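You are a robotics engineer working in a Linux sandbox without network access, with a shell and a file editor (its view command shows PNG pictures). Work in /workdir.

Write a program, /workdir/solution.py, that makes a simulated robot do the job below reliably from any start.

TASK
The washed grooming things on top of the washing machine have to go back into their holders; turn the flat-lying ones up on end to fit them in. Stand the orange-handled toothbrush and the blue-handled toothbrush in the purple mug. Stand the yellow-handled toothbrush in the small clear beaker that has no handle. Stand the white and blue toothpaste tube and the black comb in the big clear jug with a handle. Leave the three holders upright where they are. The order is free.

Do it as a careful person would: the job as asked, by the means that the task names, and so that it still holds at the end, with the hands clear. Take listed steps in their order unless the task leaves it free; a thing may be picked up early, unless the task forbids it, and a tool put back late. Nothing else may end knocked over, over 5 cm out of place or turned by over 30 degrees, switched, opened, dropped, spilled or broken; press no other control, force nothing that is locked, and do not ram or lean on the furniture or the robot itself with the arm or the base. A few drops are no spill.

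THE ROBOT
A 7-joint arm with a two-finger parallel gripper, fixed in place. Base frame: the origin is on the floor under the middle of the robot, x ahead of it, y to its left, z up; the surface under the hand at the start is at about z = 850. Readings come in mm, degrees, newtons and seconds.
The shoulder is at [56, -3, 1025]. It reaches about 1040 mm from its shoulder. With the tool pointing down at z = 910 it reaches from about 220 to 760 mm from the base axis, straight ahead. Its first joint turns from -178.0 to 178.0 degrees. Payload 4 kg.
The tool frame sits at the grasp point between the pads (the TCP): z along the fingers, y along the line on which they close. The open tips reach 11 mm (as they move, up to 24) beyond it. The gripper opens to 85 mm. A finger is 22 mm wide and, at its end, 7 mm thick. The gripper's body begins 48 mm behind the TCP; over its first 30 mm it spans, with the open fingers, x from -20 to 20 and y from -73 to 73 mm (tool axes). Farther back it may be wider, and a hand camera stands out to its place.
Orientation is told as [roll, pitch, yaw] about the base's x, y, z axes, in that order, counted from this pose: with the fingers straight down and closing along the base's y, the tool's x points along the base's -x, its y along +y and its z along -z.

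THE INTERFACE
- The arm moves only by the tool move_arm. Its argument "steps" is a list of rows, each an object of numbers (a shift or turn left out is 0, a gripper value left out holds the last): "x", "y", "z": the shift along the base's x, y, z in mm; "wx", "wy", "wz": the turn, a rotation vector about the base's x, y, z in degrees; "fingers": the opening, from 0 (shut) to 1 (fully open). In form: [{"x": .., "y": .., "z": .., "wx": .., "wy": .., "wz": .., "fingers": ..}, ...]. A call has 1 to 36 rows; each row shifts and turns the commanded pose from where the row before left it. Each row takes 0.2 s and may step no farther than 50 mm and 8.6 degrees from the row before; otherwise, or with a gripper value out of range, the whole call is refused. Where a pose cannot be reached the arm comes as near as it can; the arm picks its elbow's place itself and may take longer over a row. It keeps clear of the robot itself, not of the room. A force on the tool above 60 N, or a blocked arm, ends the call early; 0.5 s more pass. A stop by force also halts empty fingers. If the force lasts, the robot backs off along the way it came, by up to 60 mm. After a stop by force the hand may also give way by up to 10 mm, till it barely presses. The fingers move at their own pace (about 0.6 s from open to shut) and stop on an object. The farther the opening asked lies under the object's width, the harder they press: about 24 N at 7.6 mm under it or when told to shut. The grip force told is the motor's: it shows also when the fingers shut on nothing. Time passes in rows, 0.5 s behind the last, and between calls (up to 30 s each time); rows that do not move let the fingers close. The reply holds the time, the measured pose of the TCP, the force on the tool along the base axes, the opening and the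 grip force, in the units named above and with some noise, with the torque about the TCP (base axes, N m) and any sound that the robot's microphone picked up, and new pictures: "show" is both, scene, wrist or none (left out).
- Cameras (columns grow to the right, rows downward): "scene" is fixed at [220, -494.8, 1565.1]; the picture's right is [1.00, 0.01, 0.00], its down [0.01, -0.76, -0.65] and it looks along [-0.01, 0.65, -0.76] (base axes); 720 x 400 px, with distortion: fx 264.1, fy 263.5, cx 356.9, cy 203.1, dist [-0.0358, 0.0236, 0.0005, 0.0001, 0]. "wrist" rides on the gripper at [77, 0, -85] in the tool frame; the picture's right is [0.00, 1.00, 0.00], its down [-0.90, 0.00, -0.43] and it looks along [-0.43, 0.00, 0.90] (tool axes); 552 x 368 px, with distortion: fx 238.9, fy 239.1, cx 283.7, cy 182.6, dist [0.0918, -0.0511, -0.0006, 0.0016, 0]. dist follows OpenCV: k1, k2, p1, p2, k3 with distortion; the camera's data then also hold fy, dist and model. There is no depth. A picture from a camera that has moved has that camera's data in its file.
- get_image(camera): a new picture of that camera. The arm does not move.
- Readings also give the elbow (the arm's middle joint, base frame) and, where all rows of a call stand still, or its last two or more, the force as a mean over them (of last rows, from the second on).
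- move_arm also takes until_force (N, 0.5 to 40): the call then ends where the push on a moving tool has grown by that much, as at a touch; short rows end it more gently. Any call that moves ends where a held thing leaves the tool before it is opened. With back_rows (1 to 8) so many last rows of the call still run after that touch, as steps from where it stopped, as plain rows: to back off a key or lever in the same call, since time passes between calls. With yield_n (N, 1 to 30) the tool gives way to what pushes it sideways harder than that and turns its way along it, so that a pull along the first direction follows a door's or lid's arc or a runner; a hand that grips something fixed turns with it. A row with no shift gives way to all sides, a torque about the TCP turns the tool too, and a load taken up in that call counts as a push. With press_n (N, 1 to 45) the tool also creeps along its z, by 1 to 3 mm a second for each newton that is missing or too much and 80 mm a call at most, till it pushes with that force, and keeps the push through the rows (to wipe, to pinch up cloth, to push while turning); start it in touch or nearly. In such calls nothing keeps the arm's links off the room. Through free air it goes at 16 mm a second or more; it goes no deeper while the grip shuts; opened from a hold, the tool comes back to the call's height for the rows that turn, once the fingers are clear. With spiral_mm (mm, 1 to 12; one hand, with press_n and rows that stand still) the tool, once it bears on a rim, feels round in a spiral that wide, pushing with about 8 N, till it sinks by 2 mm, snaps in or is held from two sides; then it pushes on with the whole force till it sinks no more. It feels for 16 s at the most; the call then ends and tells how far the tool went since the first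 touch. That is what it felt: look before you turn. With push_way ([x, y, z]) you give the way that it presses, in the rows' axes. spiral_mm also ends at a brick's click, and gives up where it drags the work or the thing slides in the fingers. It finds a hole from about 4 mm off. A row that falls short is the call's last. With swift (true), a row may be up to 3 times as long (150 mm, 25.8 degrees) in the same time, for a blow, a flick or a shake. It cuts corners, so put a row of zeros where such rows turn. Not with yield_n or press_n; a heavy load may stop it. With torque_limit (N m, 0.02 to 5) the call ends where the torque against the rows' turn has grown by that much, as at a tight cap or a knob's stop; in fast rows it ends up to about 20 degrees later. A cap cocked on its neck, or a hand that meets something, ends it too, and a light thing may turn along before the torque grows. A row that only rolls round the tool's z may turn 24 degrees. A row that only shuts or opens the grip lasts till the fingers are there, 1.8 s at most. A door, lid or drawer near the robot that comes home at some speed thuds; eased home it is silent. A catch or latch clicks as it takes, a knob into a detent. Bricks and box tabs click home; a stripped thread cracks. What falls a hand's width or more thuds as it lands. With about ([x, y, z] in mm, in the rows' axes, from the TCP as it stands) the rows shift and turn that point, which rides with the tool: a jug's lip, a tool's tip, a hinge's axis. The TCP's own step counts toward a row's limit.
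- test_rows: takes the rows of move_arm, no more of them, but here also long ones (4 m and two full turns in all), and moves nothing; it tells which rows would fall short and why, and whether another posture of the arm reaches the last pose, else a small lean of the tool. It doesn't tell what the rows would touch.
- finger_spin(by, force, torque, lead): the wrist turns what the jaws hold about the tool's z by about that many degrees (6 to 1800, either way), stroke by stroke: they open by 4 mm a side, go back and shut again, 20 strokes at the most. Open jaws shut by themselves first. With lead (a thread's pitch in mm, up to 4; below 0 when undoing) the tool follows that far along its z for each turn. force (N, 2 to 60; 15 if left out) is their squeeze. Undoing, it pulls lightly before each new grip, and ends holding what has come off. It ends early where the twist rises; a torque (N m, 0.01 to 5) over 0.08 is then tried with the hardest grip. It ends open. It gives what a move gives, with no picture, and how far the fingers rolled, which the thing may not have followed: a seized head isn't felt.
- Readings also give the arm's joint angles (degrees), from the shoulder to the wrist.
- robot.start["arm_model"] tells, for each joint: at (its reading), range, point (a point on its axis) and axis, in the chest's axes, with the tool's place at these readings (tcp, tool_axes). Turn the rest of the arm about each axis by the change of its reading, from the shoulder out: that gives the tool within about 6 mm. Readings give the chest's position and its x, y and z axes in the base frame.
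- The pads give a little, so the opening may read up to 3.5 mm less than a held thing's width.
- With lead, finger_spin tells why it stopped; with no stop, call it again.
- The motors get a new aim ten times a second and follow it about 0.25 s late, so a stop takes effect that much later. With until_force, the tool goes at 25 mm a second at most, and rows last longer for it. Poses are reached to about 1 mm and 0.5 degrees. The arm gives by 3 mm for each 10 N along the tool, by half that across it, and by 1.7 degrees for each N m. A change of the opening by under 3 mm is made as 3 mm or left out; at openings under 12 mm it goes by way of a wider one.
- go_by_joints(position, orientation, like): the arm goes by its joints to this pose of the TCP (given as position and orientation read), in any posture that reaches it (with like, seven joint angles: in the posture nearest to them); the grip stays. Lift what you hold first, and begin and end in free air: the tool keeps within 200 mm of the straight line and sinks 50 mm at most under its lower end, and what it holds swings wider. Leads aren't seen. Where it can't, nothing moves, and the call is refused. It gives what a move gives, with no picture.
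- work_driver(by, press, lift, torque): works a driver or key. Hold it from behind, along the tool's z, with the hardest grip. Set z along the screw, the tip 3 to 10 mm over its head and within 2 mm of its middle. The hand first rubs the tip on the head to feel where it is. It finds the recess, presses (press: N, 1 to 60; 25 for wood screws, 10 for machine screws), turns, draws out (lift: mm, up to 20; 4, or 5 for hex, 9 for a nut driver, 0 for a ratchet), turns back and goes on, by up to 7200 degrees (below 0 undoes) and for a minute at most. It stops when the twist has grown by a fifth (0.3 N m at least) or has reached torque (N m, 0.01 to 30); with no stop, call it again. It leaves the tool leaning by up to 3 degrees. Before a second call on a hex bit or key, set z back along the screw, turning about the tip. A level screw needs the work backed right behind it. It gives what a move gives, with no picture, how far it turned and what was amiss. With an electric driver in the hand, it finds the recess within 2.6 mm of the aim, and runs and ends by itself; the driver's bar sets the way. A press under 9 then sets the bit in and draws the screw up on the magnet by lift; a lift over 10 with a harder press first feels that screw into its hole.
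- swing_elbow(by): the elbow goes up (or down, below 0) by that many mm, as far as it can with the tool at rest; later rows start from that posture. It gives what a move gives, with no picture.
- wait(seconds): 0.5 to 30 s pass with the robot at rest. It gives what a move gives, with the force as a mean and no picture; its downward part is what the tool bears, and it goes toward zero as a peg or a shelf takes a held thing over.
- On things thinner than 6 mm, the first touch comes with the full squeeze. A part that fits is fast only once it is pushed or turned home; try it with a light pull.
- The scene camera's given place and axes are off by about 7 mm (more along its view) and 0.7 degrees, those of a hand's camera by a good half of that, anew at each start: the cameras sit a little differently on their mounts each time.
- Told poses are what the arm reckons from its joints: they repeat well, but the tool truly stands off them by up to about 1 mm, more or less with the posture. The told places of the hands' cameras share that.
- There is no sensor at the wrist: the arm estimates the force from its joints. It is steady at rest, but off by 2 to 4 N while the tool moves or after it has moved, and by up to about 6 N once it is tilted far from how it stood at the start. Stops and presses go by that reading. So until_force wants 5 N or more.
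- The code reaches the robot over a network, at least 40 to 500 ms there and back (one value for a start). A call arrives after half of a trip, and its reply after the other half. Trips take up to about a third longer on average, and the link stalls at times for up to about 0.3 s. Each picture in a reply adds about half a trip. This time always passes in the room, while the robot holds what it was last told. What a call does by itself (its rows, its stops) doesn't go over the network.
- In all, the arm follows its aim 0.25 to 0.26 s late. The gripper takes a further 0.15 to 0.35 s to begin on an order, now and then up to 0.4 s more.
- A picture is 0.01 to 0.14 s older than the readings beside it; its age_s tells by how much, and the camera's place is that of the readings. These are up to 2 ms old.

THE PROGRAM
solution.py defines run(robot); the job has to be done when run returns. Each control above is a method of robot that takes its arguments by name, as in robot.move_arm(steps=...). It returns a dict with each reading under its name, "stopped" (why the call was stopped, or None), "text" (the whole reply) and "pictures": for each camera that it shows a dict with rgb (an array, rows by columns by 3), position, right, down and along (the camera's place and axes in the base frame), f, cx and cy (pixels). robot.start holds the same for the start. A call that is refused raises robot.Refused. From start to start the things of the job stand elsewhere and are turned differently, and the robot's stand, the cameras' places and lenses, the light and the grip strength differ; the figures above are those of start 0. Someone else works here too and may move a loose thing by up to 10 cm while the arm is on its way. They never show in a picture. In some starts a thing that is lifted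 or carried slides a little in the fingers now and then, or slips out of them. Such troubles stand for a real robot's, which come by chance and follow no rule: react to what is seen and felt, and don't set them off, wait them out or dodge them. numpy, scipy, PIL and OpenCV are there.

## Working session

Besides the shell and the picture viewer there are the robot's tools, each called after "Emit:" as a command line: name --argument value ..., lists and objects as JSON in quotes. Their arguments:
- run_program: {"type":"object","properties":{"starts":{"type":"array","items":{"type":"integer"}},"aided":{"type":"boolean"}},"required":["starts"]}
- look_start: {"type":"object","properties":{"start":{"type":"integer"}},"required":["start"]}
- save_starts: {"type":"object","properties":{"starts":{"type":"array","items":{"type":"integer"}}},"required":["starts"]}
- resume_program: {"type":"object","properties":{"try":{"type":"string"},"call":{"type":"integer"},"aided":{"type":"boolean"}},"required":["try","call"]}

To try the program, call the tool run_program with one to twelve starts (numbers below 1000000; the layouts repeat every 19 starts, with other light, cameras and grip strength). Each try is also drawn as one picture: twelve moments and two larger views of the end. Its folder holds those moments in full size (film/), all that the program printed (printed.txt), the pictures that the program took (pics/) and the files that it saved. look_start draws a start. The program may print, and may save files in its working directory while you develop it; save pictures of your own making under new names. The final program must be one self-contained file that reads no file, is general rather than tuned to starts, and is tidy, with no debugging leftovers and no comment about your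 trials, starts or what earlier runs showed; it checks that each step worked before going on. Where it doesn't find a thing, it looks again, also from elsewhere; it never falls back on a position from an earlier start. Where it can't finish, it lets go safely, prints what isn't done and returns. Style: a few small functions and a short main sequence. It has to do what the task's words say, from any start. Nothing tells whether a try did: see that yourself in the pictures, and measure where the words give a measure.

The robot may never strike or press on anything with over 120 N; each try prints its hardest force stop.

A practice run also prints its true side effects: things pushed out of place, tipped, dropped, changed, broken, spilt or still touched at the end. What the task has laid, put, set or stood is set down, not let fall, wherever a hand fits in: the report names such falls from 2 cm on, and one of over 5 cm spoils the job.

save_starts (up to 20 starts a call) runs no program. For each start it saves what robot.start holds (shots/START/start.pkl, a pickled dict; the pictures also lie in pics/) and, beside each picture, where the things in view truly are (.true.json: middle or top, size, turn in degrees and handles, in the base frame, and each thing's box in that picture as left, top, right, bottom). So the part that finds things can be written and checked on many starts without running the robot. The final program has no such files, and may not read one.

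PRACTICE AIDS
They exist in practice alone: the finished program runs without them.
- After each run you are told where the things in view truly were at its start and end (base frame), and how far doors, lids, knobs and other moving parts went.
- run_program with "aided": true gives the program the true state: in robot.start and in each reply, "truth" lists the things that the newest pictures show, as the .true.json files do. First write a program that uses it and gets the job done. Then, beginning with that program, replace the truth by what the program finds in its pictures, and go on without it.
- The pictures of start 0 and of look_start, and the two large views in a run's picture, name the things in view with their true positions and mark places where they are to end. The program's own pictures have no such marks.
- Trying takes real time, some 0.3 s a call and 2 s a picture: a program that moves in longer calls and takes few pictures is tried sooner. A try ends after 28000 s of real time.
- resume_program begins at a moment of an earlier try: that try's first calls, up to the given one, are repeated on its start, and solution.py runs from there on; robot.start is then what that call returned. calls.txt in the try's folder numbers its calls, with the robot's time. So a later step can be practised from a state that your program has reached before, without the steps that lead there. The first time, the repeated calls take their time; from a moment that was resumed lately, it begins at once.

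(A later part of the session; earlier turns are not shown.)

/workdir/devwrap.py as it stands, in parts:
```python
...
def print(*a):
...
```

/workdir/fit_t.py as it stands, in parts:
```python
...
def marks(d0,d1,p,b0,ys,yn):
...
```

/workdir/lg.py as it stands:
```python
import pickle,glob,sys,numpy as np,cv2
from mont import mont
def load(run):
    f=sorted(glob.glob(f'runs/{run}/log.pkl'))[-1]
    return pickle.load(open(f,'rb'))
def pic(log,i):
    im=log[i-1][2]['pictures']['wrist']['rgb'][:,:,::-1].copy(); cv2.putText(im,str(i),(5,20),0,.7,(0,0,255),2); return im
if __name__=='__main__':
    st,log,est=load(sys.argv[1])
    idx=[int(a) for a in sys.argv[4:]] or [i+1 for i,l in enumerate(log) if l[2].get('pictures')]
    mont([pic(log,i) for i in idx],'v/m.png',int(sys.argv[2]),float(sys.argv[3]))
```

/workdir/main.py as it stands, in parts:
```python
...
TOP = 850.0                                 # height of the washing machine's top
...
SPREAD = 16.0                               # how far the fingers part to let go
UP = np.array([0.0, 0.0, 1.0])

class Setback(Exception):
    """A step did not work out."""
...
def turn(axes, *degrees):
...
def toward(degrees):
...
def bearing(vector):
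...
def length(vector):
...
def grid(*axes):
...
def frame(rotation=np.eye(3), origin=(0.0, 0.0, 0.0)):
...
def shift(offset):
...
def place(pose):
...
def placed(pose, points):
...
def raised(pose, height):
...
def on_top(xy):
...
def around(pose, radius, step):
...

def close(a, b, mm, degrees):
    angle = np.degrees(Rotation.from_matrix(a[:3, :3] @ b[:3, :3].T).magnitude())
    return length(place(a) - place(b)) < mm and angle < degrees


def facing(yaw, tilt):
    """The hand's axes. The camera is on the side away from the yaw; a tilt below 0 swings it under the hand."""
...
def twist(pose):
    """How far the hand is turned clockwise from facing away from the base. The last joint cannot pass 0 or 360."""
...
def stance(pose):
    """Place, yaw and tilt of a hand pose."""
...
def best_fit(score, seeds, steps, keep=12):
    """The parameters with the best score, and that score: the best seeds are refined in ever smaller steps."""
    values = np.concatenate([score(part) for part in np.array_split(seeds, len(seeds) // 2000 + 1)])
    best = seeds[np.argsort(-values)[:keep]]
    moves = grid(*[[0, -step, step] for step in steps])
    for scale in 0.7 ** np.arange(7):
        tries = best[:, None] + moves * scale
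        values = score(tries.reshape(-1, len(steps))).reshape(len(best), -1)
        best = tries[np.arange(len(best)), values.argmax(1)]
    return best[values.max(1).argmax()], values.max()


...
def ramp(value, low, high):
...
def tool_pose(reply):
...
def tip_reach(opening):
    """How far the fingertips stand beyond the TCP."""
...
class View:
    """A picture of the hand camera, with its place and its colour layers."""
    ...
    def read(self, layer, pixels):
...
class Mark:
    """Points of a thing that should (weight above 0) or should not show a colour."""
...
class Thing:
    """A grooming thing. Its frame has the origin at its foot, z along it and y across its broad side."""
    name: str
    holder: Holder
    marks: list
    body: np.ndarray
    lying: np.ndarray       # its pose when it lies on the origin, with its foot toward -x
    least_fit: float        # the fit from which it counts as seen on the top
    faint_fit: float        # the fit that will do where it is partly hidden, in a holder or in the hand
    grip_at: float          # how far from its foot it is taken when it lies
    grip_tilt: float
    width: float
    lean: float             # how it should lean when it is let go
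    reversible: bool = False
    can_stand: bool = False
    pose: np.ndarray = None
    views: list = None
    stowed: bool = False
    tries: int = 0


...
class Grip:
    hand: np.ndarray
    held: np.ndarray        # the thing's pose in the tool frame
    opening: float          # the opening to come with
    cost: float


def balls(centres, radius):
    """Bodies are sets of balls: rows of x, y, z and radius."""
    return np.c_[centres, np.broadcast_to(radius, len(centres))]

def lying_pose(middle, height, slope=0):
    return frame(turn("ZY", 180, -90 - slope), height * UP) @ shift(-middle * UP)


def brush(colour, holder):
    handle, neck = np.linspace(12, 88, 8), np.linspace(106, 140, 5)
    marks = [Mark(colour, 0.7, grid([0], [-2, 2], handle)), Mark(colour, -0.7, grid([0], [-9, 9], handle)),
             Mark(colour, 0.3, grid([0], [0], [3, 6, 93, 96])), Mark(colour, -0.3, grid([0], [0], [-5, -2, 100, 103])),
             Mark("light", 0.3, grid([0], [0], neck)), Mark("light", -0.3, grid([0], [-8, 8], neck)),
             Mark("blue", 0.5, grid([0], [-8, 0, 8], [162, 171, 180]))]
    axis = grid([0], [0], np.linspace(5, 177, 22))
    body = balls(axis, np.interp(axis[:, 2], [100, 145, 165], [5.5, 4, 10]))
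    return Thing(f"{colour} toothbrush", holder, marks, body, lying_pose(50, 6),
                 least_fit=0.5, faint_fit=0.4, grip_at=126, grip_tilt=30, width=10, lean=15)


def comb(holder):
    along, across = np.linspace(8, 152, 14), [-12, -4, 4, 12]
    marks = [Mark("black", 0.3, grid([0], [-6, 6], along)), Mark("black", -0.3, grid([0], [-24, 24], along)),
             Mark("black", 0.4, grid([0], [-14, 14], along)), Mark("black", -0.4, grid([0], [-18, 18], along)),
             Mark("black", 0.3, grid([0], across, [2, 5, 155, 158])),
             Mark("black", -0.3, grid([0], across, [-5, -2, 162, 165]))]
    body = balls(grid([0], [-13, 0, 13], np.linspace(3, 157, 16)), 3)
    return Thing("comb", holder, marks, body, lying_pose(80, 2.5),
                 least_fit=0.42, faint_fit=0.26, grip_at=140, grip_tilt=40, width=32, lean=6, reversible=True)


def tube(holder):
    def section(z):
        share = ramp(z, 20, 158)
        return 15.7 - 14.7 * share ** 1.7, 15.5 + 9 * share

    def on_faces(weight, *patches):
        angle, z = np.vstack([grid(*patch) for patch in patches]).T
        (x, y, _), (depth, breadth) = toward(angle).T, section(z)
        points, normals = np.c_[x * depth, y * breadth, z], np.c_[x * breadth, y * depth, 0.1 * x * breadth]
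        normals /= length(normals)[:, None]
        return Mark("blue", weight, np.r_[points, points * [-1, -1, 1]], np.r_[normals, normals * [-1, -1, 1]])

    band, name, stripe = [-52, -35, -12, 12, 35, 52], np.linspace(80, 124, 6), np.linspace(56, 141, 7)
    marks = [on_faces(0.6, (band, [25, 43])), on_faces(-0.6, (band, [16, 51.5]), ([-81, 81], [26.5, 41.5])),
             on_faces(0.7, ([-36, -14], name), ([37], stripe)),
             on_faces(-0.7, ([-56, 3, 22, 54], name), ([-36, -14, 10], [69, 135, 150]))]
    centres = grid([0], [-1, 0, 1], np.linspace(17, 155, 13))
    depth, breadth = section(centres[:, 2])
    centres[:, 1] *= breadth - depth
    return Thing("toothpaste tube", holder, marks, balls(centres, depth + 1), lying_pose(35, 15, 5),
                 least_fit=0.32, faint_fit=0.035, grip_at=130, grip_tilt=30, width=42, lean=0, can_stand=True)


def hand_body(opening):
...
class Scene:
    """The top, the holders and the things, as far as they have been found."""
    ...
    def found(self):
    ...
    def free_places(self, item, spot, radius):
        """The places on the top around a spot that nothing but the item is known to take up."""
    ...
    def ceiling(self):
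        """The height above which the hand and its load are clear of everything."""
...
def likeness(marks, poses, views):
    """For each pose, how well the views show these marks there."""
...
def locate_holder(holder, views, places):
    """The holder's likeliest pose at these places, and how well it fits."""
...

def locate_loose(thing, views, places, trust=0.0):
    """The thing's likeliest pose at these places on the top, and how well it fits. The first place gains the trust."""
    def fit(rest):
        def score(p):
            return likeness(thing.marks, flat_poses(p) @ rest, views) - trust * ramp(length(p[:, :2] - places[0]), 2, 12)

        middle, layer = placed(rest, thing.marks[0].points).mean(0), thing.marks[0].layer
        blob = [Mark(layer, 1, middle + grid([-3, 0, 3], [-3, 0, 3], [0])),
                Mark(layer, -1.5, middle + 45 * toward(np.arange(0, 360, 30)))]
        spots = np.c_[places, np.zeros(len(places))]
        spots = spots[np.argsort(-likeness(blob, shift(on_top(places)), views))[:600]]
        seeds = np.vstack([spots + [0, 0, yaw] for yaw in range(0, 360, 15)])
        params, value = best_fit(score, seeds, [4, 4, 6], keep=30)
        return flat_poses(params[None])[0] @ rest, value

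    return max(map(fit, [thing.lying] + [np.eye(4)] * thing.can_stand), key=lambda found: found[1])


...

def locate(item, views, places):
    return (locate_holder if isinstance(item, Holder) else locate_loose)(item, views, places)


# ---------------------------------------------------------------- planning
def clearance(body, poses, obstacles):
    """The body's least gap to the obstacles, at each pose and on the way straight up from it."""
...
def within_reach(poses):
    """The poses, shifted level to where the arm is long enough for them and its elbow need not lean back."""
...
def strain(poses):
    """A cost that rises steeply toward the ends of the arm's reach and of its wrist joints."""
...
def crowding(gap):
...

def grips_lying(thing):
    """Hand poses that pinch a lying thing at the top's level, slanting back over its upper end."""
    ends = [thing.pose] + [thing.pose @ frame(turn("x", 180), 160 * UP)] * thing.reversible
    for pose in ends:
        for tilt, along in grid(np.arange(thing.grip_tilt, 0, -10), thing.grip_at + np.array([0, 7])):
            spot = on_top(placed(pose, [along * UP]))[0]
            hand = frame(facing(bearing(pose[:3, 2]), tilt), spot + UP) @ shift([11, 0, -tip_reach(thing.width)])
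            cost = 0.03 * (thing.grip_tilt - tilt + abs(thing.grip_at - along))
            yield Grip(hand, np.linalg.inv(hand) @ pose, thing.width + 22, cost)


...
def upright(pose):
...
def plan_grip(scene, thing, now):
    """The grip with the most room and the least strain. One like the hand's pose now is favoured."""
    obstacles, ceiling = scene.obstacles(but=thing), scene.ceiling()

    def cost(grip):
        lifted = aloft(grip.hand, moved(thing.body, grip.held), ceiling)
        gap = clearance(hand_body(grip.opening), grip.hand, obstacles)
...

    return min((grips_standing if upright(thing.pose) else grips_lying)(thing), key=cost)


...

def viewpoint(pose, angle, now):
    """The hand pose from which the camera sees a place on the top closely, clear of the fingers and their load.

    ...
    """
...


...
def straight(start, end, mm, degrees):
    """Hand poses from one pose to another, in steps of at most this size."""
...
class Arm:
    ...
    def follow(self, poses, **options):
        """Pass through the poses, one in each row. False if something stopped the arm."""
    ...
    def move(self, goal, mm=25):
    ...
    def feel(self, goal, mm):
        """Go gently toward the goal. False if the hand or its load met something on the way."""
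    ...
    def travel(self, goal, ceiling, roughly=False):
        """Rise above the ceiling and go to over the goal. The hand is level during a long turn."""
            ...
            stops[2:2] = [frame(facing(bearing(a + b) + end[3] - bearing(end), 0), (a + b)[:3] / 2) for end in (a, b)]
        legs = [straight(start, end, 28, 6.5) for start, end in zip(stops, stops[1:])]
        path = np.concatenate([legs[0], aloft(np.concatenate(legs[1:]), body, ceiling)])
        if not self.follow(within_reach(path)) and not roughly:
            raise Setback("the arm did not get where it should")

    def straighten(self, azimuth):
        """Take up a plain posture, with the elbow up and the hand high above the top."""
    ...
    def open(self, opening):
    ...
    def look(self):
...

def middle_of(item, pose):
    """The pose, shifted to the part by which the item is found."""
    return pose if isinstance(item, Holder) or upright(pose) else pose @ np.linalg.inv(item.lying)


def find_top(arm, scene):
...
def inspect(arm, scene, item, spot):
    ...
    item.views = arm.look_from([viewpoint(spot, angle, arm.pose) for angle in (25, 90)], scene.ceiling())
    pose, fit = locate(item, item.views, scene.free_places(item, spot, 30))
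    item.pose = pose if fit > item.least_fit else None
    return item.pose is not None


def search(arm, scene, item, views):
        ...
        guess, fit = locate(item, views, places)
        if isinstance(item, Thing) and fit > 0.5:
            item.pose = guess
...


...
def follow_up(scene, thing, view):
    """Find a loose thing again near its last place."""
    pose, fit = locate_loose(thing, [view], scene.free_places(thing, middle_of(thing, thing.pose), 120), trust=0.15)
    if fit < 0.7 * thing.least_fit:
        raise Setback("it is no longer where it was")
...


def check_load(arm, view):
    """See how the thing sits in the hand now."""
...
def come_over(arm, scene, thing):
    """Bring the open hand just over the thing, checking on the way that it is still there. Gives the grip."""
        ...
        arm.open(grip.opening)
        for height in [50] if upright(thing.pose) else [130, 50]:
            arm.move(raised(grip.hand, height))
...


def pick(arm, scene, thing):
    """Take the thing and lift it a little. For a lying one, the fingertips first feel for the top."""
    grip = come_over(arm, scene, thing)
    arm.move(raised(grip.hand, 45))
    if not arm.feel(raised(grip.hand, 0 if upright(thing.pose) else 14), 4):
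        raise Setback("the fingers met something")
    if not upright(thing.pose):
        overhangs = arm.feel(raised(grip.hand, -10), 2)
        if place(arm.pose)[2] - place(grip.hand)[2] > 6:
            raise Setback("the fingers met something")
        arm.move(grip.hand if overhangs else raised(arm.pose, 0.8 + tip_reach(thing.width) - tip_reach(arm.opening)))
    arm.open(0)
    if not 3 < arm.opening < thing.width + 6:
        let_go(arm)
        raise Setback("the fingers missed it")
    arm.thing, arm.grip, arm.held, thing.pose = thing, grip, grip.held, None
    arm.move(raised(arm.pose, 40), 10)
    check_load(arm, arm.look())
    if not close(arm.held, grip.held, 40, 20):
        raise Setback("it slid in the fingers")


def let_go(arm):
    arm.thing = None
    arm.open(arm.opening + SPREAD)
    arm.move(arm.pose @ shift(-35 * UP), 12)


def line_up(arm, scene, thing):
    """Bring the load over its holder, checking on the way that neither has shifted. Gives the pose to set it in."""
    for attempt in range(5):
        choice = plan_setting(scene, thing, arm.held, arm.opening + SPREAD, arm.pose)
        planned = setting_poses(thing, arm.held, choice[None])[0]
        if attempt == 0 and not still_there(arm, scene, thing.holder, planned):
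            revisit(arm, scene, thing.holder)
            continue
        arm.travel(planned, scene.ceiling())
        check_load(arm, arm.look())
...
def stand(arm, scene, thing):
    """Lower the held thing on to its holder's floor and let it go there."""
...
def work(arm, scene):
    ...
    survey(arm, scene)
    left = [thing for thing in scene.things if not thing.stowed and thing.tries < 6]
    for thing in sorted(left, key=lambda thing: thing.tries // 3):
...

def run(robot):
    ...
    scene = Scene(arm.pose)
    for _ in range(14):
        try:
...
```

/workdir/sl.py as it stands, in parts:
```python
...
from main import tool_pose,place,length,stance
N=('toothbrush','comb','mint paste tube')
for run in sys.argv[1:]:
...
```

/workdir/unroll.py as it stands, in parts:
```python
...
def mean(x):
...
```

View /workdir/v/m.png

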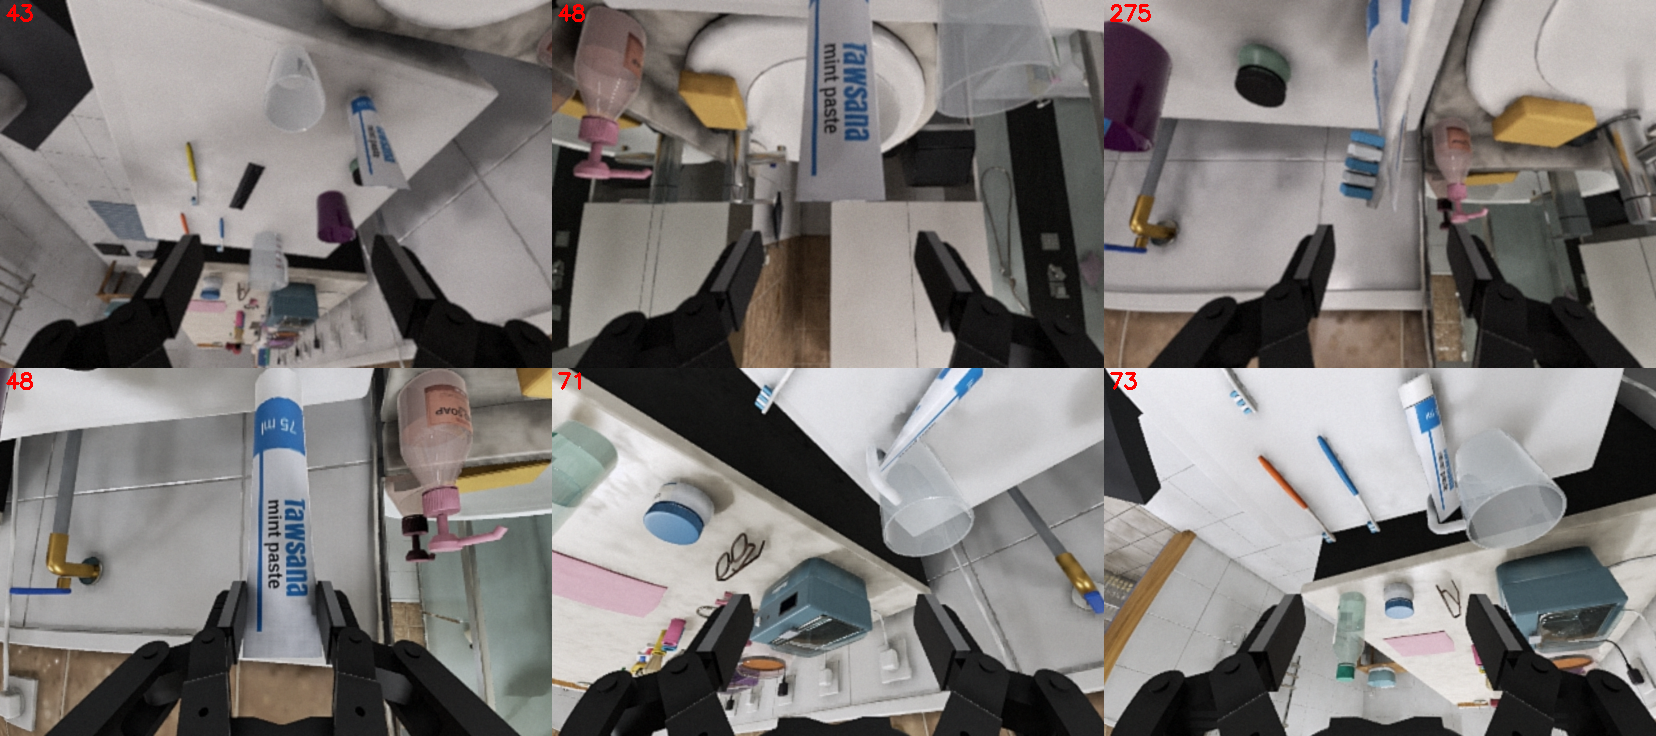

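```bash
cd /workdir && cat dev_hold.py; cat sl.py; python3 sl.py $(cd runs; ls -d 00[2349]_* 010_*) | sed 's/mint paste //g; s/toothbrush/br/g' | grep -n "LOST\|tube w[0-9]* [0-9]*s \[" | cut -c1-230
```

```text
def run(robot):
    arm = Arm(robot); scene = Scene(arm.pose)
    try:
        make_ready(arm, scene); find_top(arm, scene); survey(arm, scene)
        thing = scene.things[0]
        pick(arm, scene, thing)
        print('width', arm.opening)
        for i in range(16):
            spot = scene.top @ shift([-20, 90 if i % 2 else -90, 0])
            v = arm.look_from([viewpoint(spot, -55) if i % 4 < 2 else frame(facing(bearing(place(spot)) - 30, -45), place(spot) + 300 * UP)], scene.ceiling())
            check_load(arm, v[0])
    except Setback as e:
        print(e)
        arm.call('wait', seconds=2)
        arm.look()
"""per carry: the true pose of the held thing in the tool frame over time"""
import lg,sys,numpy as np
from main import tool_pose,place,length,stance
N=('toothbrush','comb','mint paste tube')
for run in sys.argv[1:]:
    st,log,est=lg.load(run); holding=False; out=[]
    for i,(n,k,r) in enumerate(log):
        f=k.get('steps',[{}])[0].get('fingers')
        if f==0 and r['width']>2: holding=True; t0=r['time_s']; ref=None; name=None; w0=r['width']; line=''
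        elif holding and (f is not None or r['width']<1): 
            holding=False; out.append(f"{name} w{w0:.0f} {r['time_s']-t0:.0f}s{line}"+(f' LOST@{i+1}' if r['width']<1 else ''))
        if holding:
            P=tool_pose(r); c=[(length(place(P)-t['centre']),t) for t in r['truth'] if t['name'] in N and (name is None or t['name']==name)]
            if c:
                d,t=min(c,key=lambda x:x[0]); name=t['name']; q=(np.array(t['centre'])-place(P))@P[:3,:3]
                if ref is None: ref=q
                if length(q-ref)>2.5: line+=f" [{i+1} +{r['time_s']-t0:.1f}s d{(q-ref).round().astype(int).tolist()} w{r['width']}]"; ref=q
    print(run,'; '.join(out))Traceback (most recent call last):
  File "/workdir/sl.py", line 6, in <module>
    st,log,est=lg.load(run); holding=False; out=[]
    ^^^^^^^^^^
ValueError: not enough values to unpack (expected 3, got 2)
```

```bash
cd /workdir && sed -i 's/st,log,est=lg.load(run); holding/st,log=lg.load(run)[:2]; holding/' sl.py; for r in $(cd runs; ls -d 00[2349]_* 007_* 010_*); do python3 sl.py $r 2>/dev/null; done | sed 's/mint paste //g; s/toothbrush/br/g; s/ d\[[^]]*\] w[0-9.]*//g' | grep "LOST\|\[" | cut -c1-200
```

```text
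009_start4 tube w12 20s; comb w33 92s [76 +15.6s] [78 +20.0s] [84 +29.4s] [88 +36.2s] [95 +62.6s] [102 +90.4s] LOST@103; None w6 21s; None w6 21s; None w6 85s; None w6 20s
009_start6 tube w12 5s LOST@44; comb w33 85s [105 +6.4s] [115 +26.7s] [136 +70.4s] [139 +79.0s] [140 +83.4s]; comb w33 20s; br w6 20s; br w6 22s [253 +8.4s]; br w6 64s [304 +55.2s]
010_start1 tube w40 8s [43 +6.8s] LOST@44
010_start6 tube w40 8s [61 +5.5s] LOST@62
```

```bash
cd /workdir && cat pl.py; python3 - <<'EOF'
import lg
for s in (16,20,23):
    st=lg.load(f'015_start{s}')[0]
    print([t for t in st['truth'] if 'tube' in t['name']])
EOF
```

```text
from main import *
import ds,t6,sys,pickle,os
np.set_printoptions(suppress=True,precision=0,linewidth=200)
if not os.path.exists('truths.pkl'): pickle.dump([ds.load(s)[2] for s in range(19)],open('truths.pkl','wb'))
TT=pickle.load(open('truths.pkl','rb'))
def true_scene(s):
    T=TT[s]; tr=t6.truth(T['brushes'],s); sc=Scene(flat_poses(tr[None])[0]); a=tr[2]+5
    for h,n in zip(sc.holders,('purple tooth mug','measuring jug','rinsing beaker')):
        h.pose=frame(turn('z',T[n]['yaw']+180.),[*ds.axis(T,n),TOP])
    t=T['mint paste tube']; sc.things[0].pose=frame(turn('z',t['yaw']+90.),[*t['centre'][:2],TOP])
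    t=T['comb']; sc.things[1].pose=frame(turn('z',float(t['yaw'])),[*t['centre'][:2],TOP])@sc.things[1].lying
    for th,xy in zip(sc.things[2:],([512,-191],[422,-181],[464,46])):
        th.pose=frame(turn('z',a-90),[*(tr[:2]+(turn('z',a)@[xy[0]-600,xy[1]+20,0])[:2]),TOP])@th.lying
    return sc
def heading(p): return float(bearing(place(p))-stance(p)[3])
if __name__=='__main__':
  for s in (map(int,sys.argv[2:]) if sys.argv[2:] else range(19)):
    sc=true_scene(s); out=[]
    for th in sc.things[:int(sys.argv[1])]:
        g=plan_grip(sc,th,np.eye(4)); gap=clearance(hand_body(g.opening),g.hand,sc.obstacles(but=th)); th.pose=None
        op=(th.width if g.opening!=60 else 12)+SPREAD
        c=plan_setting(sc,th,g.held,op,viewpoint(th.holder.pose,55,g.hand)); p=setting_poses(th,g.held,c[None])[0]
        hg,lg_=clearance(hand_body(op),p,sc.obstacles()),clearance(moved(th.body,g.held),p,sc.obstacles())
        th.pose,th.stowed=p@g.held,True
        out.append(f"{th.name[:4]} o{g.opening:.0f} h{heading(g.hand):.0f} t{stance(g.hand)[4]:.0f} c{g.cost:.1f} s{strain(g.hand):.1f} g{gap:.0f} -> h{heading(p):.0f} f{length(c[:2]):.0f} l{c[3]:.0f} s{strain(p):.1f} g{hg:.0f}/{lg_:.0f}")
    print(s,' | '.join(out),flush=True)
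[{'name': 'mint paste tube', 'centre': [195.0, 549.0, 929.0], 'size': [48.0, 35.0, 158.0], 'yaw': -127.0, 'tilt': 0, 'foot_top_z': [850.0, 1008.0]}]
[{'name': 'mint paste tube', 'centre': [477.0, 692.0, 929.0], 'size': [48.0, 35.0, 158.0], 'yaw': 123.0, 'tilt': 0, 'foot_top_z': [850.0, 1008.0]}]
[{'name': 'mint paste tube', 'centre': [366.0, 533.0, 929.0], 'size': [48.0, 35.0, 158.0], 'yaw': 160.0, 'tilt': 0, 'foot_top_z': [850.0, 1008.0]}]
```

```bash
cd /workdir && cat > dev_grip.py <<'EOF'


VARIANT = dict(at=45, tilts=[60, 70], edges=True, depth=8, opening=70)

def grips_standing(thing):
    v = VARIANT
    for quarter, tilt in grid([0, 2] if v['edges'] else [1, 3], v['tilts']):
        pose = thing.pose @ frame(turn("z", 90 * quarter))
        hand = frame(facing(bearing(pose[:3, 0]), tilt), place(pose) + v['at'] * UP) @ shift([0, 0, -v['depth']])
        yield Grip(hand, np.linalg.inv(hand) @ pose @ frame(turn("z", -90 * quarter)), v['opening'], 0)

def true(reply, name):
    return ([t for t in reply['truth'] if t['name'] == name] or [None])[0]

def run(robot):
    arm = Arm(robot); scene = Scene(arm.pose); thing = scene.things[0]
    t = true(robot.start, 'mint paste tube')
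    thing.pose = frame(turn('z', t['yaw'] + 90.), [*t['centre'][:2], TOP])
    for h, n in zip(scene.holders, ('purple tooth mug', 'measuring jug', 'rinsing beaker')):
        q = true(robot.start, n); h.pose = frame(turn('z', q['yaw'] + 180.), [*q['centre'][:2], TOP])
    az = float(bearing(place(thing.pose)))
    middle = np.mean([place(h.pose) for h in scene.holders], 0) * [0.9, 0.9, 1]
    try:
        arm.straighten(az)
        grip = plan_grip(scene, thing, arm.pose)
        arm.travel(grip.hand, scene.ceiling()); arm.open(grip.opening); arm.move(raised(grip.hand, 30)); arm.move(grip.hand, 8); arm.open(0)
        arm.thing, arm.grip, arm.held, thing.pose = thing, grip, grip.held, None
        arm.move(raised(arm.pose, 40), 10)
        s = stance(arm.pose); t0 = arm.reply['time_s']; ref = None; out = [f'w{arm.opening} tilt {s[4]:.0f}']
        for i in range(20):
            spot = middle + (60 if i % 2 else -60) * toward(bearing(middle) + 90)
            arm.travel(frame(facing(s[3] - az + bearing(spot), s[4]), spot), scene.ceiling(), roughly=True)
            t = true(arm.reply, 'mint paste tube')
            if t:
                q = (np.array(t['centre']) - place(arm.pose)) @ arm.pose[:3, :3]
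                ref = q if ref is None else ref
                if length(q - ref) > 2: out.append(f"+{arm.reply['time_s'] - t0:.0f}s {(q - ref).round()} w{arm.opening} t{t['tilt']}"); ref = q
    except Setback as e:
        out.append(f"+{arm.reply['time_s'] - t0:.0f}s {e}")
    print(f"{arm.reply['time_s'] - t0:.0f}s", *out, sep='; ')
EOF
cat main.py dev_grip.py devwrap.py > solution.py; python3 -c "import solution"
```

```text
(no output)
```

Emit:
run_program --starts '[16,20,23]' --aided true

```text
start 16: the program ran to its end; ended at 52 s after 27 calls; force stops 0; side effects: mint paste is still touched; picture: runs/016_start16/film.png
truly, at the start (base frame, mm): toothbrush middle [418.0, 106.0, 856.0], turned 68.0 degrees; purple tooth mug middle [573.0, 501.0, 894.0], turned -130.0 degrees; toothbrush middle [487.0, 164.0, 856.0], turned 68.0 degrees; mint paste tube middle [195.0, 549.0, 929.0], turned -127.0 degrees; measuring jug middle [622.0, 348.0, 913.0], turned 1.0 degrees; comb middle [480.0, 278.0, 852.0], turned 157.0 degrees; toothbrush middle [286.0, 295.0, 856.0], turned 68.0 degrees; rinsing beaker middle [94.0, 459.0, 893.0], turned 58.0 degrees; mouthwash bottle cap middle [566.0, -99.0, 1051.0], turned -45.0 degrees; washing machine programme dial middle [186.0, 201.0, 760.0], turned to 0.0 degrees (shut 0.0, open 300.0); hair wax jar lid middle [438.0, 580.0, 883.0], turned -45.0 degrees
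truly, at the end (base frame, mm): toothbrush middle [418.0, 106.0, 856.0], turned 68.0 degrees; purple tooth mug middle [573.0, 501.0, 894.0], turned -130.0 degrees; toothbrush middle [487.0, 164.0, 856.0], turned 68.0 degrees; mint paste tube middle [339.0, 441.0, 1079.0], turned -146.0 degrees; measuring jug middle [622.0, 348.0, 913.0], turned 1.0 degrees; comb middle [480.0, 278.0, 852.0], turned 157.0 degrees; toothbrush middle [286.0, 295.0, 856.0], turned 68.0 degrees; rinsing beaker middle [94.0, 459.0, 893.0], turned 58.0 degrees; hair wax jar lid middle [438.0, 580.0, 883.0], turned -45.0 degrees; hair wax jar middle [438.0, 580.0, 867.0], turned -45.0 degrees; washing machine soap drawer middle [128.0, 405.0, 747.0], slid to 0.0 (shut 0.0, open 160.0); washing machine programme dial middle [186.0, 201.0, 760.0], turned to 0.0 degrees (shut 0.0, open 300.0); washer tap lever middle [764.0, 524.0, 1010.0], turned to 90.0 degrees (shut 0.0, open 90.0)
truly, parts that move: washing machine programme dial turns from 0 (shut) to 300 (open) degrees: 0 at the start, 0 to 0 on the way, 0 at the end; washing machine soap drawer slides from 0 (shut) to 160 (open) mm: 0 at the start, 0 to 0 on the way, 0 at the end; hand soap bottle pump slides from 0 (shut) to 13 (open) mm: -0 at the start, -0 to -0 on the way, -0 at the end; washer tap lever turns from 0 (shut) to 90 (open) degrees: 90 at the start, 90 to 90 on the way, 90 at the end; washing machine power button slides from 0 (shut) to 3 (open) mm: -0 at the start, -0 to -0 on the way, -0 at the end
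[27] Traceback (most recent call last):
  File "solution.py", line 1067, in run
    try: _run(_Proxy(robot))
         ~~~~^^^^^^^^^^^^^^^
  File "solution.py", line 1026, in run
    print(f"{arm.reply['time_s'] - t0:.0f}s", *out, sep='; ')
    ~~~~~^^^^^^^^^^^^^^^^^^^^^^^^^^^^^^^^^^^^^^^^^^^^^^^^^^^^
TypeError: print() got an unexpected keyword argument 'sep'

start 20: the program ran to its end; ended at 68 s after 38 calls; force stops 0; side effects: mint paste is still touched; picture: runs/016_start20/film.png
truly, at the start (base frame, mm): toothbrush middle [489.0, 106.0, 856.0], turned 68.0 degrees; purple tooth mug middle [580.0, 502.0, 894.0], turned -138.0 degrees; toothbrush middle [558.0, 164.0, 856.0], turned 68.0 degrees; mint paste tube middle [477.0, 692.0, 929.0], turned 123.0 degrees; measuring jug middle [692.0, 275.0, 913.0], turned 27.0 degrees; comb middle [368.0, 476.0, 852.0], turned 54.0 degrees; toothbrush middle [356.0, 295.0, 856.0], turned 68.0 degrees; rinsing beaker middle [265.0, 494.0, 893.0], turned -139.0 degrees; mouthwash bottle cap middle [636.0, -99.0, 1051.0], turned -45.0 degrees; mouthwash bottle middle [636.0, -99.0, 974.0], turned -45.0 degrees; cold cream jar lid middle [721.0, -28.0, 939.0], turned -35.0 degrees; cold cream jar middle [721.0, -28.0, 916.0], turned -35.0 degrees
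truly, at the end (base frame, mm): toothbrush middle [489.0, 106.0, 856.0], turned 68.0 degrees; purple tooth mug middle [580.0, 502.0, 894.0], turned -138.0 degrees; toothbrush middle [558.0, 164.0, 856.0], turned 68.0 degrees; mint paste tube middle [508.0, 338.0, 1077.0], turned 101.0 degrees; measuring jug middle [692.0, 275.0, 913.0], turned 27.0 degrees; comb middle [368.0, 476.0, 852.0], turned 54.0 degrees; toothbrush middle [356.0, 295.0, 856.0], turned 68.0 degrees; rinsing beaker middle [265.0, 494.0, 893.0], turned -139.0 degrees; hair wax jar lid middle [509.0, 580.0, 883.0], turned -45.0 degrees; hair wax jar middle [509.0, 580.0, 867.0], turned -45.0 degrees; washer tap lever middle [835.0, 524.0, 1010.0], turned to 90.0 degrees (shut 0.0, open 90.0); cold cream jar lid middle [721.0, -28.0, 939.0], turned -35.0 degrees; cold cream jar middle [721.0, -28.0, 916.0], turned -35.0 degrees
truly, parts that move: washing machine soap drawer slides from 0 (shut) to 160 (open) mm: 0 at the start, 0 to 0 on the way, 0 at the end; washer tap lever turns from 0 (shut) to 90 (open) degrees: 90 at the start, 90 to 90 on the way, 90 at the end; washing machine programme dial turns from 0 (shut) to 300 (open) degrees: 0 at the start, 0 to 0 on the way, 0 at the end
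[38] Traceback (most recent call last):
  File "solution.py", line 1067, in run
    try: _run(_Proxy(robot))
         ~~~~^^^^^^^^^^^^^^^
  File "solution.py", line 1026, in run
    print(f"{arm.reply['time_s'] - t0:.0f}s", *out, sep='; ')
    ~~~~~^^^^^^^^^^^^^^^^^^^^^^^^^^^^^^^^^^^^^^^^^^^^^^^^^^^^
TypeError: print() got an unexpected keyword argument 'sep'

start 23: the program ran to its end; ended at 43 s after 16 calls; force stops 0; side effects: none; picture: runs/016_start23/film.png
truly, at the start (base frame, mm): toothbrush middle [524.0, 71.0, 856.0], turned 68.0 degrees; purple tooth mug middle [488.0, 616.0, 894.0], turned 173.0 degrees; toothbrush middle [593.0, 129.0, 856.0], turned 68.0 degrees; mint paste tube middle [366.0, 533.0, 929.0], turned 160.0 degrees; measuring jug middle [663.0, 346.0, 913.0], turned -132.0 degrees; comb middle [456.0, 305.0, 852.0], turned 135.0 degrees; toothbrush middle [392.0, 260.0, 856.0], turned 68.0 degrees; rinsing beaker middle [218.0, 405.0, 893.0], turned 114.0 degrees; mouthwash bottle cap middle [672.0, -134.0, 1051.0], turned -45.0 degrees; mouthwash bottle middle [672.0, -134.0, 974.0], turned -45.0 degrees; washing machine programme dial middle [292.0, 166.0, 760.0], turned to 0.0 degrees (shut 0.0, open 300.0); cold cream jar lid middle [757.0, -63.0, 939.0], turned -35.0 degrees
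truly, at the end (base frame, mm): toothbrush middle [524.0, 71.0, 856.0], turned 68.0 degrees; purple tooth mug middle [488.0, 616.0, 894.0], turned 173.0 degrees; toothbrush middle [593.0, 129.0, 856.0], turned 68.0 degrees; mint paste tube middle [523.0, 430.0, 862.0], turned -79.0 degrees; measuring jug middle [663.0, 346.0, 913.0], turned -132.0 degrees; comb middle [456.0, 305.0, 852.0], turned 135.0 degrees; toothbrush middle [392.0, 260.0, 856.0], turned 68.0 degrees; rinsing beaker middle [218.0, 405.0, 893.0], turned 114.0 degrees; hair wax jar lid middle [544.0, 545.0, 883.0], turned -45.0 degrees; hair wax jar middle [544.0, 545.0, 867.0], turned -45.0 degrees; washing machine programme dial middle [292.0, 166.0, 760.0], turned to 0.0 degrees (shut 0.0, open 300.0); washer tap lever middle [870.0, 489.0, 1010.0], turned to 90.0 degrees (shut 0.0, open 90.0)
truly, parts that move: washing machine programme dial turns from 0 (shut) to 300 (open) degrees: 0 at the start, 0 to 0 on the way, 0 at the end; hand soap bottle pump slides from 0 (shut) to 13 (open) mm: -0 at the start, -0 to -0 on the way, -0 at the end; washing machine soap drawer slides from 0 (shut) to 160 (open) mm: 0 at the start, 0 to 0 on the way, 0 at the end; washer tap lever turns from 0 (shut) to 90 (open) degrees: 90 at the start, 90 to 90 on the way, 90 at the end
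[16] Traceback (most recent call last):
  File "solution.py", line 1067, in run
    try: _run(_Proxy(robot))
         ~~~~^^^^^^^^^^^^^^^
  File "solution.py", line 1026, in run
    print(f"{arm.reply['time_s'] - t0:.0f}s", *out, sep='; ')
    ~~~~~^^^^^^^^^^^^^^^^^^^^^^^^^^^^^^^^^^^^^^^^^^^^^^^^^^^^
TypeError: print() got an unexpected keyword argument 'sep'
```

```bash
cd /workdir && python3 sl.py 016_start23; for s in 16 20 23; do python3 - <<EOF
import lg,numpy as np
from main import *
st,log,est=lg.load('016_start$s'); out=[];last=None
for i,(n,k,r) in enumerate(log[5:],6):
    P=tool_pose(r); t=[t for t in r['truth'] if 'tube' in t['name']]
    if t:
        q=((np.array(t[0]['centre'])-place(P))@P[:3,:3])
        if last is None or length(q-last)>2: out.append(f"{i} t{r['time_s']:.0f} {q.round().astype(int).tolist()} w{r['width']} t{t[0]['tilt']}"); last=q
print($s,'; '.join(out))
EOF
done; python3 tr.py 016_start23 6 16 j | cut -c1-170
```

```text
016_start23 mint paste tube w32 22s LOST@16
16 6 t12 [31, 0, -3] w32.4 t0
20 6 t30 [32, 0, -3] w69.9 t0; 9 t40 [31, 1, -2] w32.4 t0
23 6 t21 [30, 0, -8] w32.0 t0; 16 t43 [-113, 33, 171] w0.0 t93
6 mv 1 t 21.3 [ 364.6 525.6 899. -109.8 59.9] j [9, 65, -69, 124, -25, -47, 74] F [1.2, -2.1, 4.3] w 32.0 
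7 mv 5 t 23.2 [ 364.7 525.4 939.7 -109.8 59.9] j [8, 59, -72, 123, -33, -43, 76] F [2.7, -1.4, 1.3] w 32.0 
7     TRUE tube [367, 533, 969] y159 t0
8 mv 11 t 26.4 [ 452.8 367.6 1048.1 -126.2 60. ] j [-26, 36, -84, 127, -48, -26, 76] F [1.9, -0.5, 0.6] w 32.0 
8     TRUE tube [457, 374, 1078] y143 t0
9 mv 6 t 28.4 [ 368.2 453. 1048.7 -114.6 59.6] j [-10, 36, -82, 126, -51, -27, 78] F [3.2, -2.3, 1.5] w 32.0 
9     TRUE tube [371, 461, 1079] y155 t0
10 mv 6 t 30.6 [ 453.2 366.8 1048.3 -126. 60.1] j [-26, 36, -84, 127, -48, -26, 76] F [2.2, 0.7, 0.8] w 32.0 
11 mv 6 t 32.6 [ 368.2 453.5 1048.6 -114.6 59.9] j [-10, 35, -82, 126, -49, -27, 76] F [3.0, -2.9, 1.4] w 32.0 
12 mv 6 t 34.6 [ 453.1 366.9 1048.9 -126.2 59.8] j [-26, 35, -84, 127, -48, -25, 76] F [2.7, -0.9, 1.2] w 32.0 
13 mv 6 t 36.8 [ 368.2 453.5 1049.1 -114.4 59.9] j [-10, 36, -82, 126, -49, -27, 76] F [2.3, -2.3, 0.9] w 32.0 
14 mv 6 t 38.9 [ 453.2 366.9 1048.7 -126.2 59.8] j [-26, 36, -84, 127, -49, -26, 77] F [3.3, -1.9, 1.0] w 32.0 
15 mv 6 t 41.0 [ 368.4 453. 1048.7 -114.4 60.1] j [-11, 36, -83, 126, -49, -27, 76] F [3.2, -3.4, 1.2] w 32.0 
16 mv 6 t 43.1 [ 443.3 377.4 1048.6 -124.8 59.8] j [-24, 36, -84, 127, -50, -26, 77] F [2.5, -2.1, 1.5] w 0.0 stopped in row 6: the held thing left the tool; the commande
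16 Traceback (most recent call last):
16 PRINT Traceback (most recent call last):
16     TRUE tube [522, 434, 865] y-79 t93
```

```bash
cd /workdir && python3 - <<'EOF'
s=open('main.py').read()
def rep(a,b,n=1):
    global s
    assert s.count(a)==n,(a,s.count(a))
    s=s.replace(a,b)
def repl_fn(name,new):
    global s
    i=s.index(f'def {name}(')
    j=s.index('\n\n\n',i)
    s=s[:i]+new.strip('\n')+s[j:] if new else s[:i]+s[j+3:]

rep('''    moves = grid(*[[0, -step, step] for step in steps])''','''    moves = grid(*[[0, -step, step] if step else [0] for step in steps])''')
rep('''def close(a, b, mm, degrees):''','''def lean_of(pose):
    return np.degrees(np.arccos(np.clip(pose[2, 2], -1, 1)))


def close(a, b, mm, degrees):''')
rep('''    lying: np.ndarray       # its pose when it lies on the origin, with its foot toward -x
''','''    middle: float           # how far from its foot the part is by which it is found
    girth: float            # the height of its foot when it lies
    rests: list             # its lean when it lies, and 0 if it can also stand
''')
rep('''    can_stand: bool = False
''','')
rep('''    cost: float


def balls''','''    cost: float
    makeshift: bool = False  # good only for laying the thing down elsewhere


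def balls''')
repl_fn('lying_pose','')
rep('marks, body, lying_pose(50, 6),','marks, body, middle=50, girth=6, rests=[90],')
rep('marks, body, lying_pose(80, 2.5),','marks, body, middle=80, girth=2.5, rests=[90],')
rep('balls(centres, depth + 1), lying_pose(35, 15, 5),','balls(centres, depth + 1), middle=35, girth=18, rests=[95, 0],')
rep(', lean=0, can_stand=True)',', lean=0)')

repl_fn('locate_loose','''
def resting_poses(thing, p):
    """Poses with the thing's foot on the top, from rows of x and y of its middle, yaw, lean and roll."""
    axes, height = turn("ZYZ", *p[:, 2:].T), thing.girth * np.sin(np.radians(p[:, 3]))
    return frame(axes, on_top(p[:, :2] - thing.middle * axes[:, :2, 2]) + np.outer(height, UP))


def locate_loose(thing, views, places, leans, trust=0.0):
    """The thing's likeliest pose at these places on the top, and how well it fits. The first place gains the trust."""
    def score(p):
        return likeness(thing.marks, resting_poses(thing, p), views) - trust * ramp(length(p[:, :2] - places[0]), 2, 12)

    def fit(lean):
        middle = (placed(resting_poses(thing, np.array([[0, 0, 0, lean, 0]])), [thing.middle * UP]) - TOP * UP)[0]
        blob = [Mark(thing.marks[0].layer, 1, middle + grid([-3, 0, 3], [-3, 0, 3], [0])),
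                Mark(thing.marks[0].layer, -1.5, middle + 45 * toward(np.arange(0, 360, 30)))]
        promise = likeness(blob, shift(on_top(places)), views) + 10 * trust * (length(places - places[0]) < 12)
        propped = np.abs(np.subtract(thing.rests, lean)).min() > 1
        turns = grid(range(0, 360, 15), [lean], range(0, 180, 30) if propped else [0])
        seeds = np.vstack([np.c_[np.tile(spot, (len(turns), 1)), turns] for spot in places[np.argsort(-promise)[:600]]])
        return best_fit(score, seeds, [4, 4, 6, 5 * propped, 12 * propped], keep=10 if propped else 30)

    params, value = max(map(fit, leans), key=lambda found: found[1])
    return resting_poses(thing, params[None])[0], value
''')
repl_fn('locate','''
def locate(item, views, places):
    return locate_holder(item, views, places) if isinstance(item, Holder) else locate_loose(item, views, places, item.rests)
''')
repl_fn('grips_lying','''
def pinch(thing, pose, along, yaw, tilt, cost, makeshift=False):
    """The grip across a lying or leaning thing, with the fingertips reaching just under it or down to the top."""
    pose = frame(turn("ZY", bearing(pose[:3, 2]), lean_of(pose)), place(pose))
    spot = np.maximum(placed(pose, [16, 0, along])[0], [-np.inf, -np.inf, TOP + 1])
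    hand = frame(facing(bearing(pose[:3, 2]) + yaw, tilt), spot) @ shift([11 * np.sign(tilt), 0, -tip_reach(thing.width)])
    return Grip(hand, np.linalg.inv(hand) @ pose, thing.width + 22, cost, makeshift)


def grips_lying(thing):
    """Grips that slant back over the upper end of a lying or leaning thing, and makeshift ones at its middle."""
    for pose in [thing.pose] + [thing.pose @ frame(turn("x", 180), 160 * UP)] * thing.reversible:
        for less, farther in grid(range(0, thing.grip_tilt, 10), [0, 7]):
            tilt = thing.grip_tilt - less + min(lean_of(pose) - 90, 0)
            yield pinch(thing, pose, thing.grip_at + farther, 0, tilt, 0.03 * (less + farther))
    for yaw, tilt in grid([0, 180], range(-20, 61, 20)):
        if lean_of(thing.pose) + (tilt if yaw else -tilt) > 65:
            yield pinch(thing, thing.pose, thing.middle, yaw, tilt, 2 + 0.01 * abs(tilt), makeshift=True)
''')
repl_fn('upright','')
rep('(grips_standing if upright(thing.pose) else grips_lying)(thing)','(grips_standing if lean_of(thing.pose) < 5 else grips_lying)(thing)')
rep('''def viewpoint(pose, angle, now):''','''def plan_laying(scene, thing, grip):
    """The hand pose that lays the held thing flat near the middle of the top, with room to take it by its upper end."""
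    room, obstacles = np.vstack([thing.body + [0, 0, 0, 20], [-80, 0, 190, 60]]), scene.obstacles()
    spots = [[*xy, yaw, thing.rests[0], 0] for xy in around(scene.top, 160, 20) for yaw in range(0, 360, 15)]
    poses = resting_poses(thing, np.array(spots))
    hands = poses @ np.linalg.inv(grip.held)
    gaps = np.minimum(clearance(room, poses, obstacles), clearance(hand_body(grip.opening), hands, obstacles))
    reach = length(placed(poses, [[0, 0, 0], [0, 0, 160]]) - place(scene.top)).max(1)
    return hands[np.argmin(strain(hands) + crowding(gaps) + reach / 100 + 0.002 * abs(twist(hands) - twist(grip.hand)))]


def viewpoint(pose, angle, now):''')
rep('''        if not self.follow(within_reach(path)) and not roughly:''','''        path = np.concatenate([[self.pose], within_reach(path)])
        if not self.follow(np.concatenate([straight(*step, 45, 6) for step in zip(path, path[1:])])) and not roughly:''')
rep("legs = [straight(start, end, 28, 6.5)","legs = [straight(start, end, 28, 5.5)")
repl_fn('middle_of','''
def middle_of(item, pose):
    """The pose, shifted to the place on the top under the part by which the item is found."""
    return pose if isinstance(item, Holder) else shift(on_top(placed(pose, [item.middle * UP]))[0])
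''')
rep('''    pose, fit = locate(item, item.views, scene.free_places(item, spot, 30))
''','''    places = scene.free_places(item, spot, 30)
    pose, fit = locate(item, item.views, places)
    if isinstance(item, Thing) and fit < PLAIN:
        propped, better = locate_loose(item, item.views, places, range(16, 80, 15))
        pose, fit = (propped, better - 0.1) if better - 0.1 > fit else (pose, fit)
''')
rep("isinstance(item, Thing) and fit > 0.5:","isinstance(item, Thing) and fit > PLAIN:")
rep('''UP = np.array''','''PLAIN = 0.5                                 # the fit from which a thing needs no closer look
UP = np.array''')
rep('''    pose, fit = locate_loose(thing, [view], scene.free_places(thing, middle_of(thing, thing.pose), 120), trust=0.15)
''','''    places = scene.free_places(thing, middle_of(thing, thing.pose), 120)
    pose, fit = locate_loose(thing, [view], places, [lean_of(thing.pose)], trust=0.15)
''')
rep("for height in [50] if upright(thing.pose) else [130, 50]:","for height in [50] if stance(grip.hand)[4] < -30 else [130, 50]:")
repl_fn('pick','''
def pick(arm, scene, thing):
    """Close the fingers on the thing. For a lying one, the fingertips first feel for the top."""
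    grip = come_over(arm, scene, thing)
    lies = lean_of(thing.pose) > 85
    arm.move(raised(grip.hand, 45))
    if not arm.feel(raised(grip.hand, 14 if lies else 0), 4):
        raise Setback("the fingers met something")
    if lies:
        overhangs = arm.feel(raised(grip.hand, -10), 2)
        if place(arm.pose)[2] - place(grip.hand)[2] > 6:
            raise Setback("the fingers met something")
        arm.move(grip.hand if overhangs else raised(arm.pose, 0.8 + tip_reach(thing.width) - tip_reach(arm.opening)))
    arm.open(0)
    if not 3 < arm.opening < thing.width + 6:
        let_go(arm)
        raise Setback("the fingers missed it")
    arm.thing, arm.grip, arm.held, thing.pose = thing, grip, grip.held, None


def lift(arm):
    arm.move(raised(arm.pose, 40), 10)
    check_load(arm, arm.look())
    if not close(arm.held, arm.grip.held, 40, 20):
        raise Setback("it slid in the fingers")


def lay_aside(arm, scene, thing):
    """Draw the held thing out by its foot from whatever it touches, and lay it down in a free place."""
    back = -50 * toward(bearing((arm.pose @ arm.held)[:3, 2]))
    arm.feel(shift(back + 10 * UP) @ arm.pose, 5)
    goal = plan_laying(scene, thing, arm.grip)
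    arm.travel(goal, scene.ceiling())
    arm.move(raised(goal, 50))
    arm.feel(goal, 4)
    let_go(arm)
''')
rep('''    pick(arm, scene, thing)
    stand(arm, scene, thing)
''','''    pick(arm, scene, thing)
    if arm.grip.makeshift:
        lay_aside(arm, scene, thing)
        raise Setback("it had to be laid aside for a better grip")
    lift(arm)
    stand(arm, scene, thing)
''')
rep("thing.tries < 6]","thing.tries < 8]")
rep("for _ in range(14):","for _ in range(20):")
open('main.py','w').write(s)
EOF
sed -i 's/@sc.things\[1\].lying/@lying(sc.things[1])/; s/@th.lying/@lying(th)/; s/^def true_scene/def lying(t): return shift([0,0,-TOP])@resting_poses(t,np.array([[0,0,0,t.rests[0],0.]]))[0]\ndef true_scene/' pl.py
cat > t12.py <<'EOF'
from main import *
import lg,time
np.set_printoptions(suppress=True,precision=1,linewidth=200)
def views(run,idx):
    st,log,est=lg.load(run); mount=[e[3] for e in est if e[1]=='calibrate'][-1]
    return [View(log[i-1][2],mount) for i in idx],log,est
def show(t,r): print(t.name,placed(r[0],[79*UP])[0],'az %.0f lean %.0f fit %.2f'%(bearing(r[0][:3,2]),lean_of(r[0]),r[1]))
if __name__=='__main__':
    sc=Scene(np.eye(4)); tb=sc.things[0]
    v,log,est=views('015_start17',[48]); t=time.time()
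    show(tb,locate_loose(tb,v,np.vstack([[381,549.4],around(shift([381,549.4,0]),120,5)]),[0],0.15)); print(time.time()-t)
    v,log,est=views('015_start20',[1]*0)
    for i,n,w,r in est:
        if n=='locate_loose' and 'tube' in w[0] and 50<i<100:
            print(i,placed(r[0],[35*UP])[0],round(r[1],2))
            pics=[j for j in range(i-3,i+1) if log[j-1][2].get('pictures')]
            if log[pics[-1]-1][2]['position'][2]<1170:
                v=views('015_start20',pics)[0]; t=time.time()
                show(tb,locate_loose(tb,v,around(middle_of(tb,r[0]),30,5),range(16,80,15))); print(time.time()-t)
EOF
python3 t12.py; python3 pl.py 2 0 1 2 3 4 | cut -c1-170
```

```text
toothpaste tube [384.  550.7 929. ] az 0 lean 0 fit 0.42
0.5419859886169434
77 [614.3 318.7 885. ] 0.21
toothpaste tube [640.1 282.9 866.2] az -32 lean 91 fit 0.38
8.188409805297852
81 [599.9 299.1 885. ] 0.26
toothpaste tube [629.8 277.7 892.8] az -44 lean 71 fit 0.57
10.222321510314941
81 [661.5 266.9 865. ] 0.15
toothpaste tube [611.2 306.5 876.9] az 139 lean 83 fit 0.21
10.705651998519897
85 [666.9 244.7 865. ] 0.14
toothpaste tube [624.9 294.6 877. ] az 135 lean 83 fit 0.22
13.274356842041016
85 [579.8 116.7 865. ] 0.15
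toothpaste tube [551.6 159.6 879.5] az 128 lean 81 fit 0.21
12.09737491607666
89 [578.4 127.1 865. ] 0.18
toothpaste tube [539.  181.1 888. ] az 131 lean 75 fit 0.29
9.113457202911377
89 [495.7 228.8 865. ] 0.14
toothpaste tube [488.9 227.9 928. ] az 133 lean 28 fit 0.38
10.5791015625
93 [484.2 221.7 865. ] 0.24
toothpaste tube [492.6 227.7 930.6] az 151 lean 19 fit 0.34
9.550359010696411
0 toot o78 h289 t-45 c0.0 s-0.2 g12 -> h313 f15 l-5 s-0.3 g8/10 | comb o54 h110 t40 c0.0 s-0.1 g12 -> h310 f22 l3 s-0.3 g8/9
1 toot o78 h23 t-55 c0.2 s-0.2 g12 -> h45 f15 l-5 s-0.3 g8/10 | comb o54 h178 t30 c0.3 s0.0 g9 -> h47 f23 l4 s-0.3 g7/8
2 toot o78 h323 t-45 c0.0 s-0.3 g12 -> h325 f15 l-5 s-0.3 g8/10 | comb o54 h254 t40 c0.0 s-0.1 g12 -> h324 f22 l4 s-0.3 g9/9
3 toot o78 h343 t-45 c0.4 s-0.0 g12 -> h321 f15 l-5 s-0.3 g8/10 | comb o54 h264 t40 c0.0 s-0.2 g12 -> h319 f22 l4 s-0.3 g9/9
4 toot o78 h340 t-45 c0.1 s-0.1 g12 -> h318 f14 l-4 s-0.3 g8/11 | comb o54 h72 t40 c0.0 s-0.2 g12 -> h316 f23 l4 s-0.3 g9/9
```

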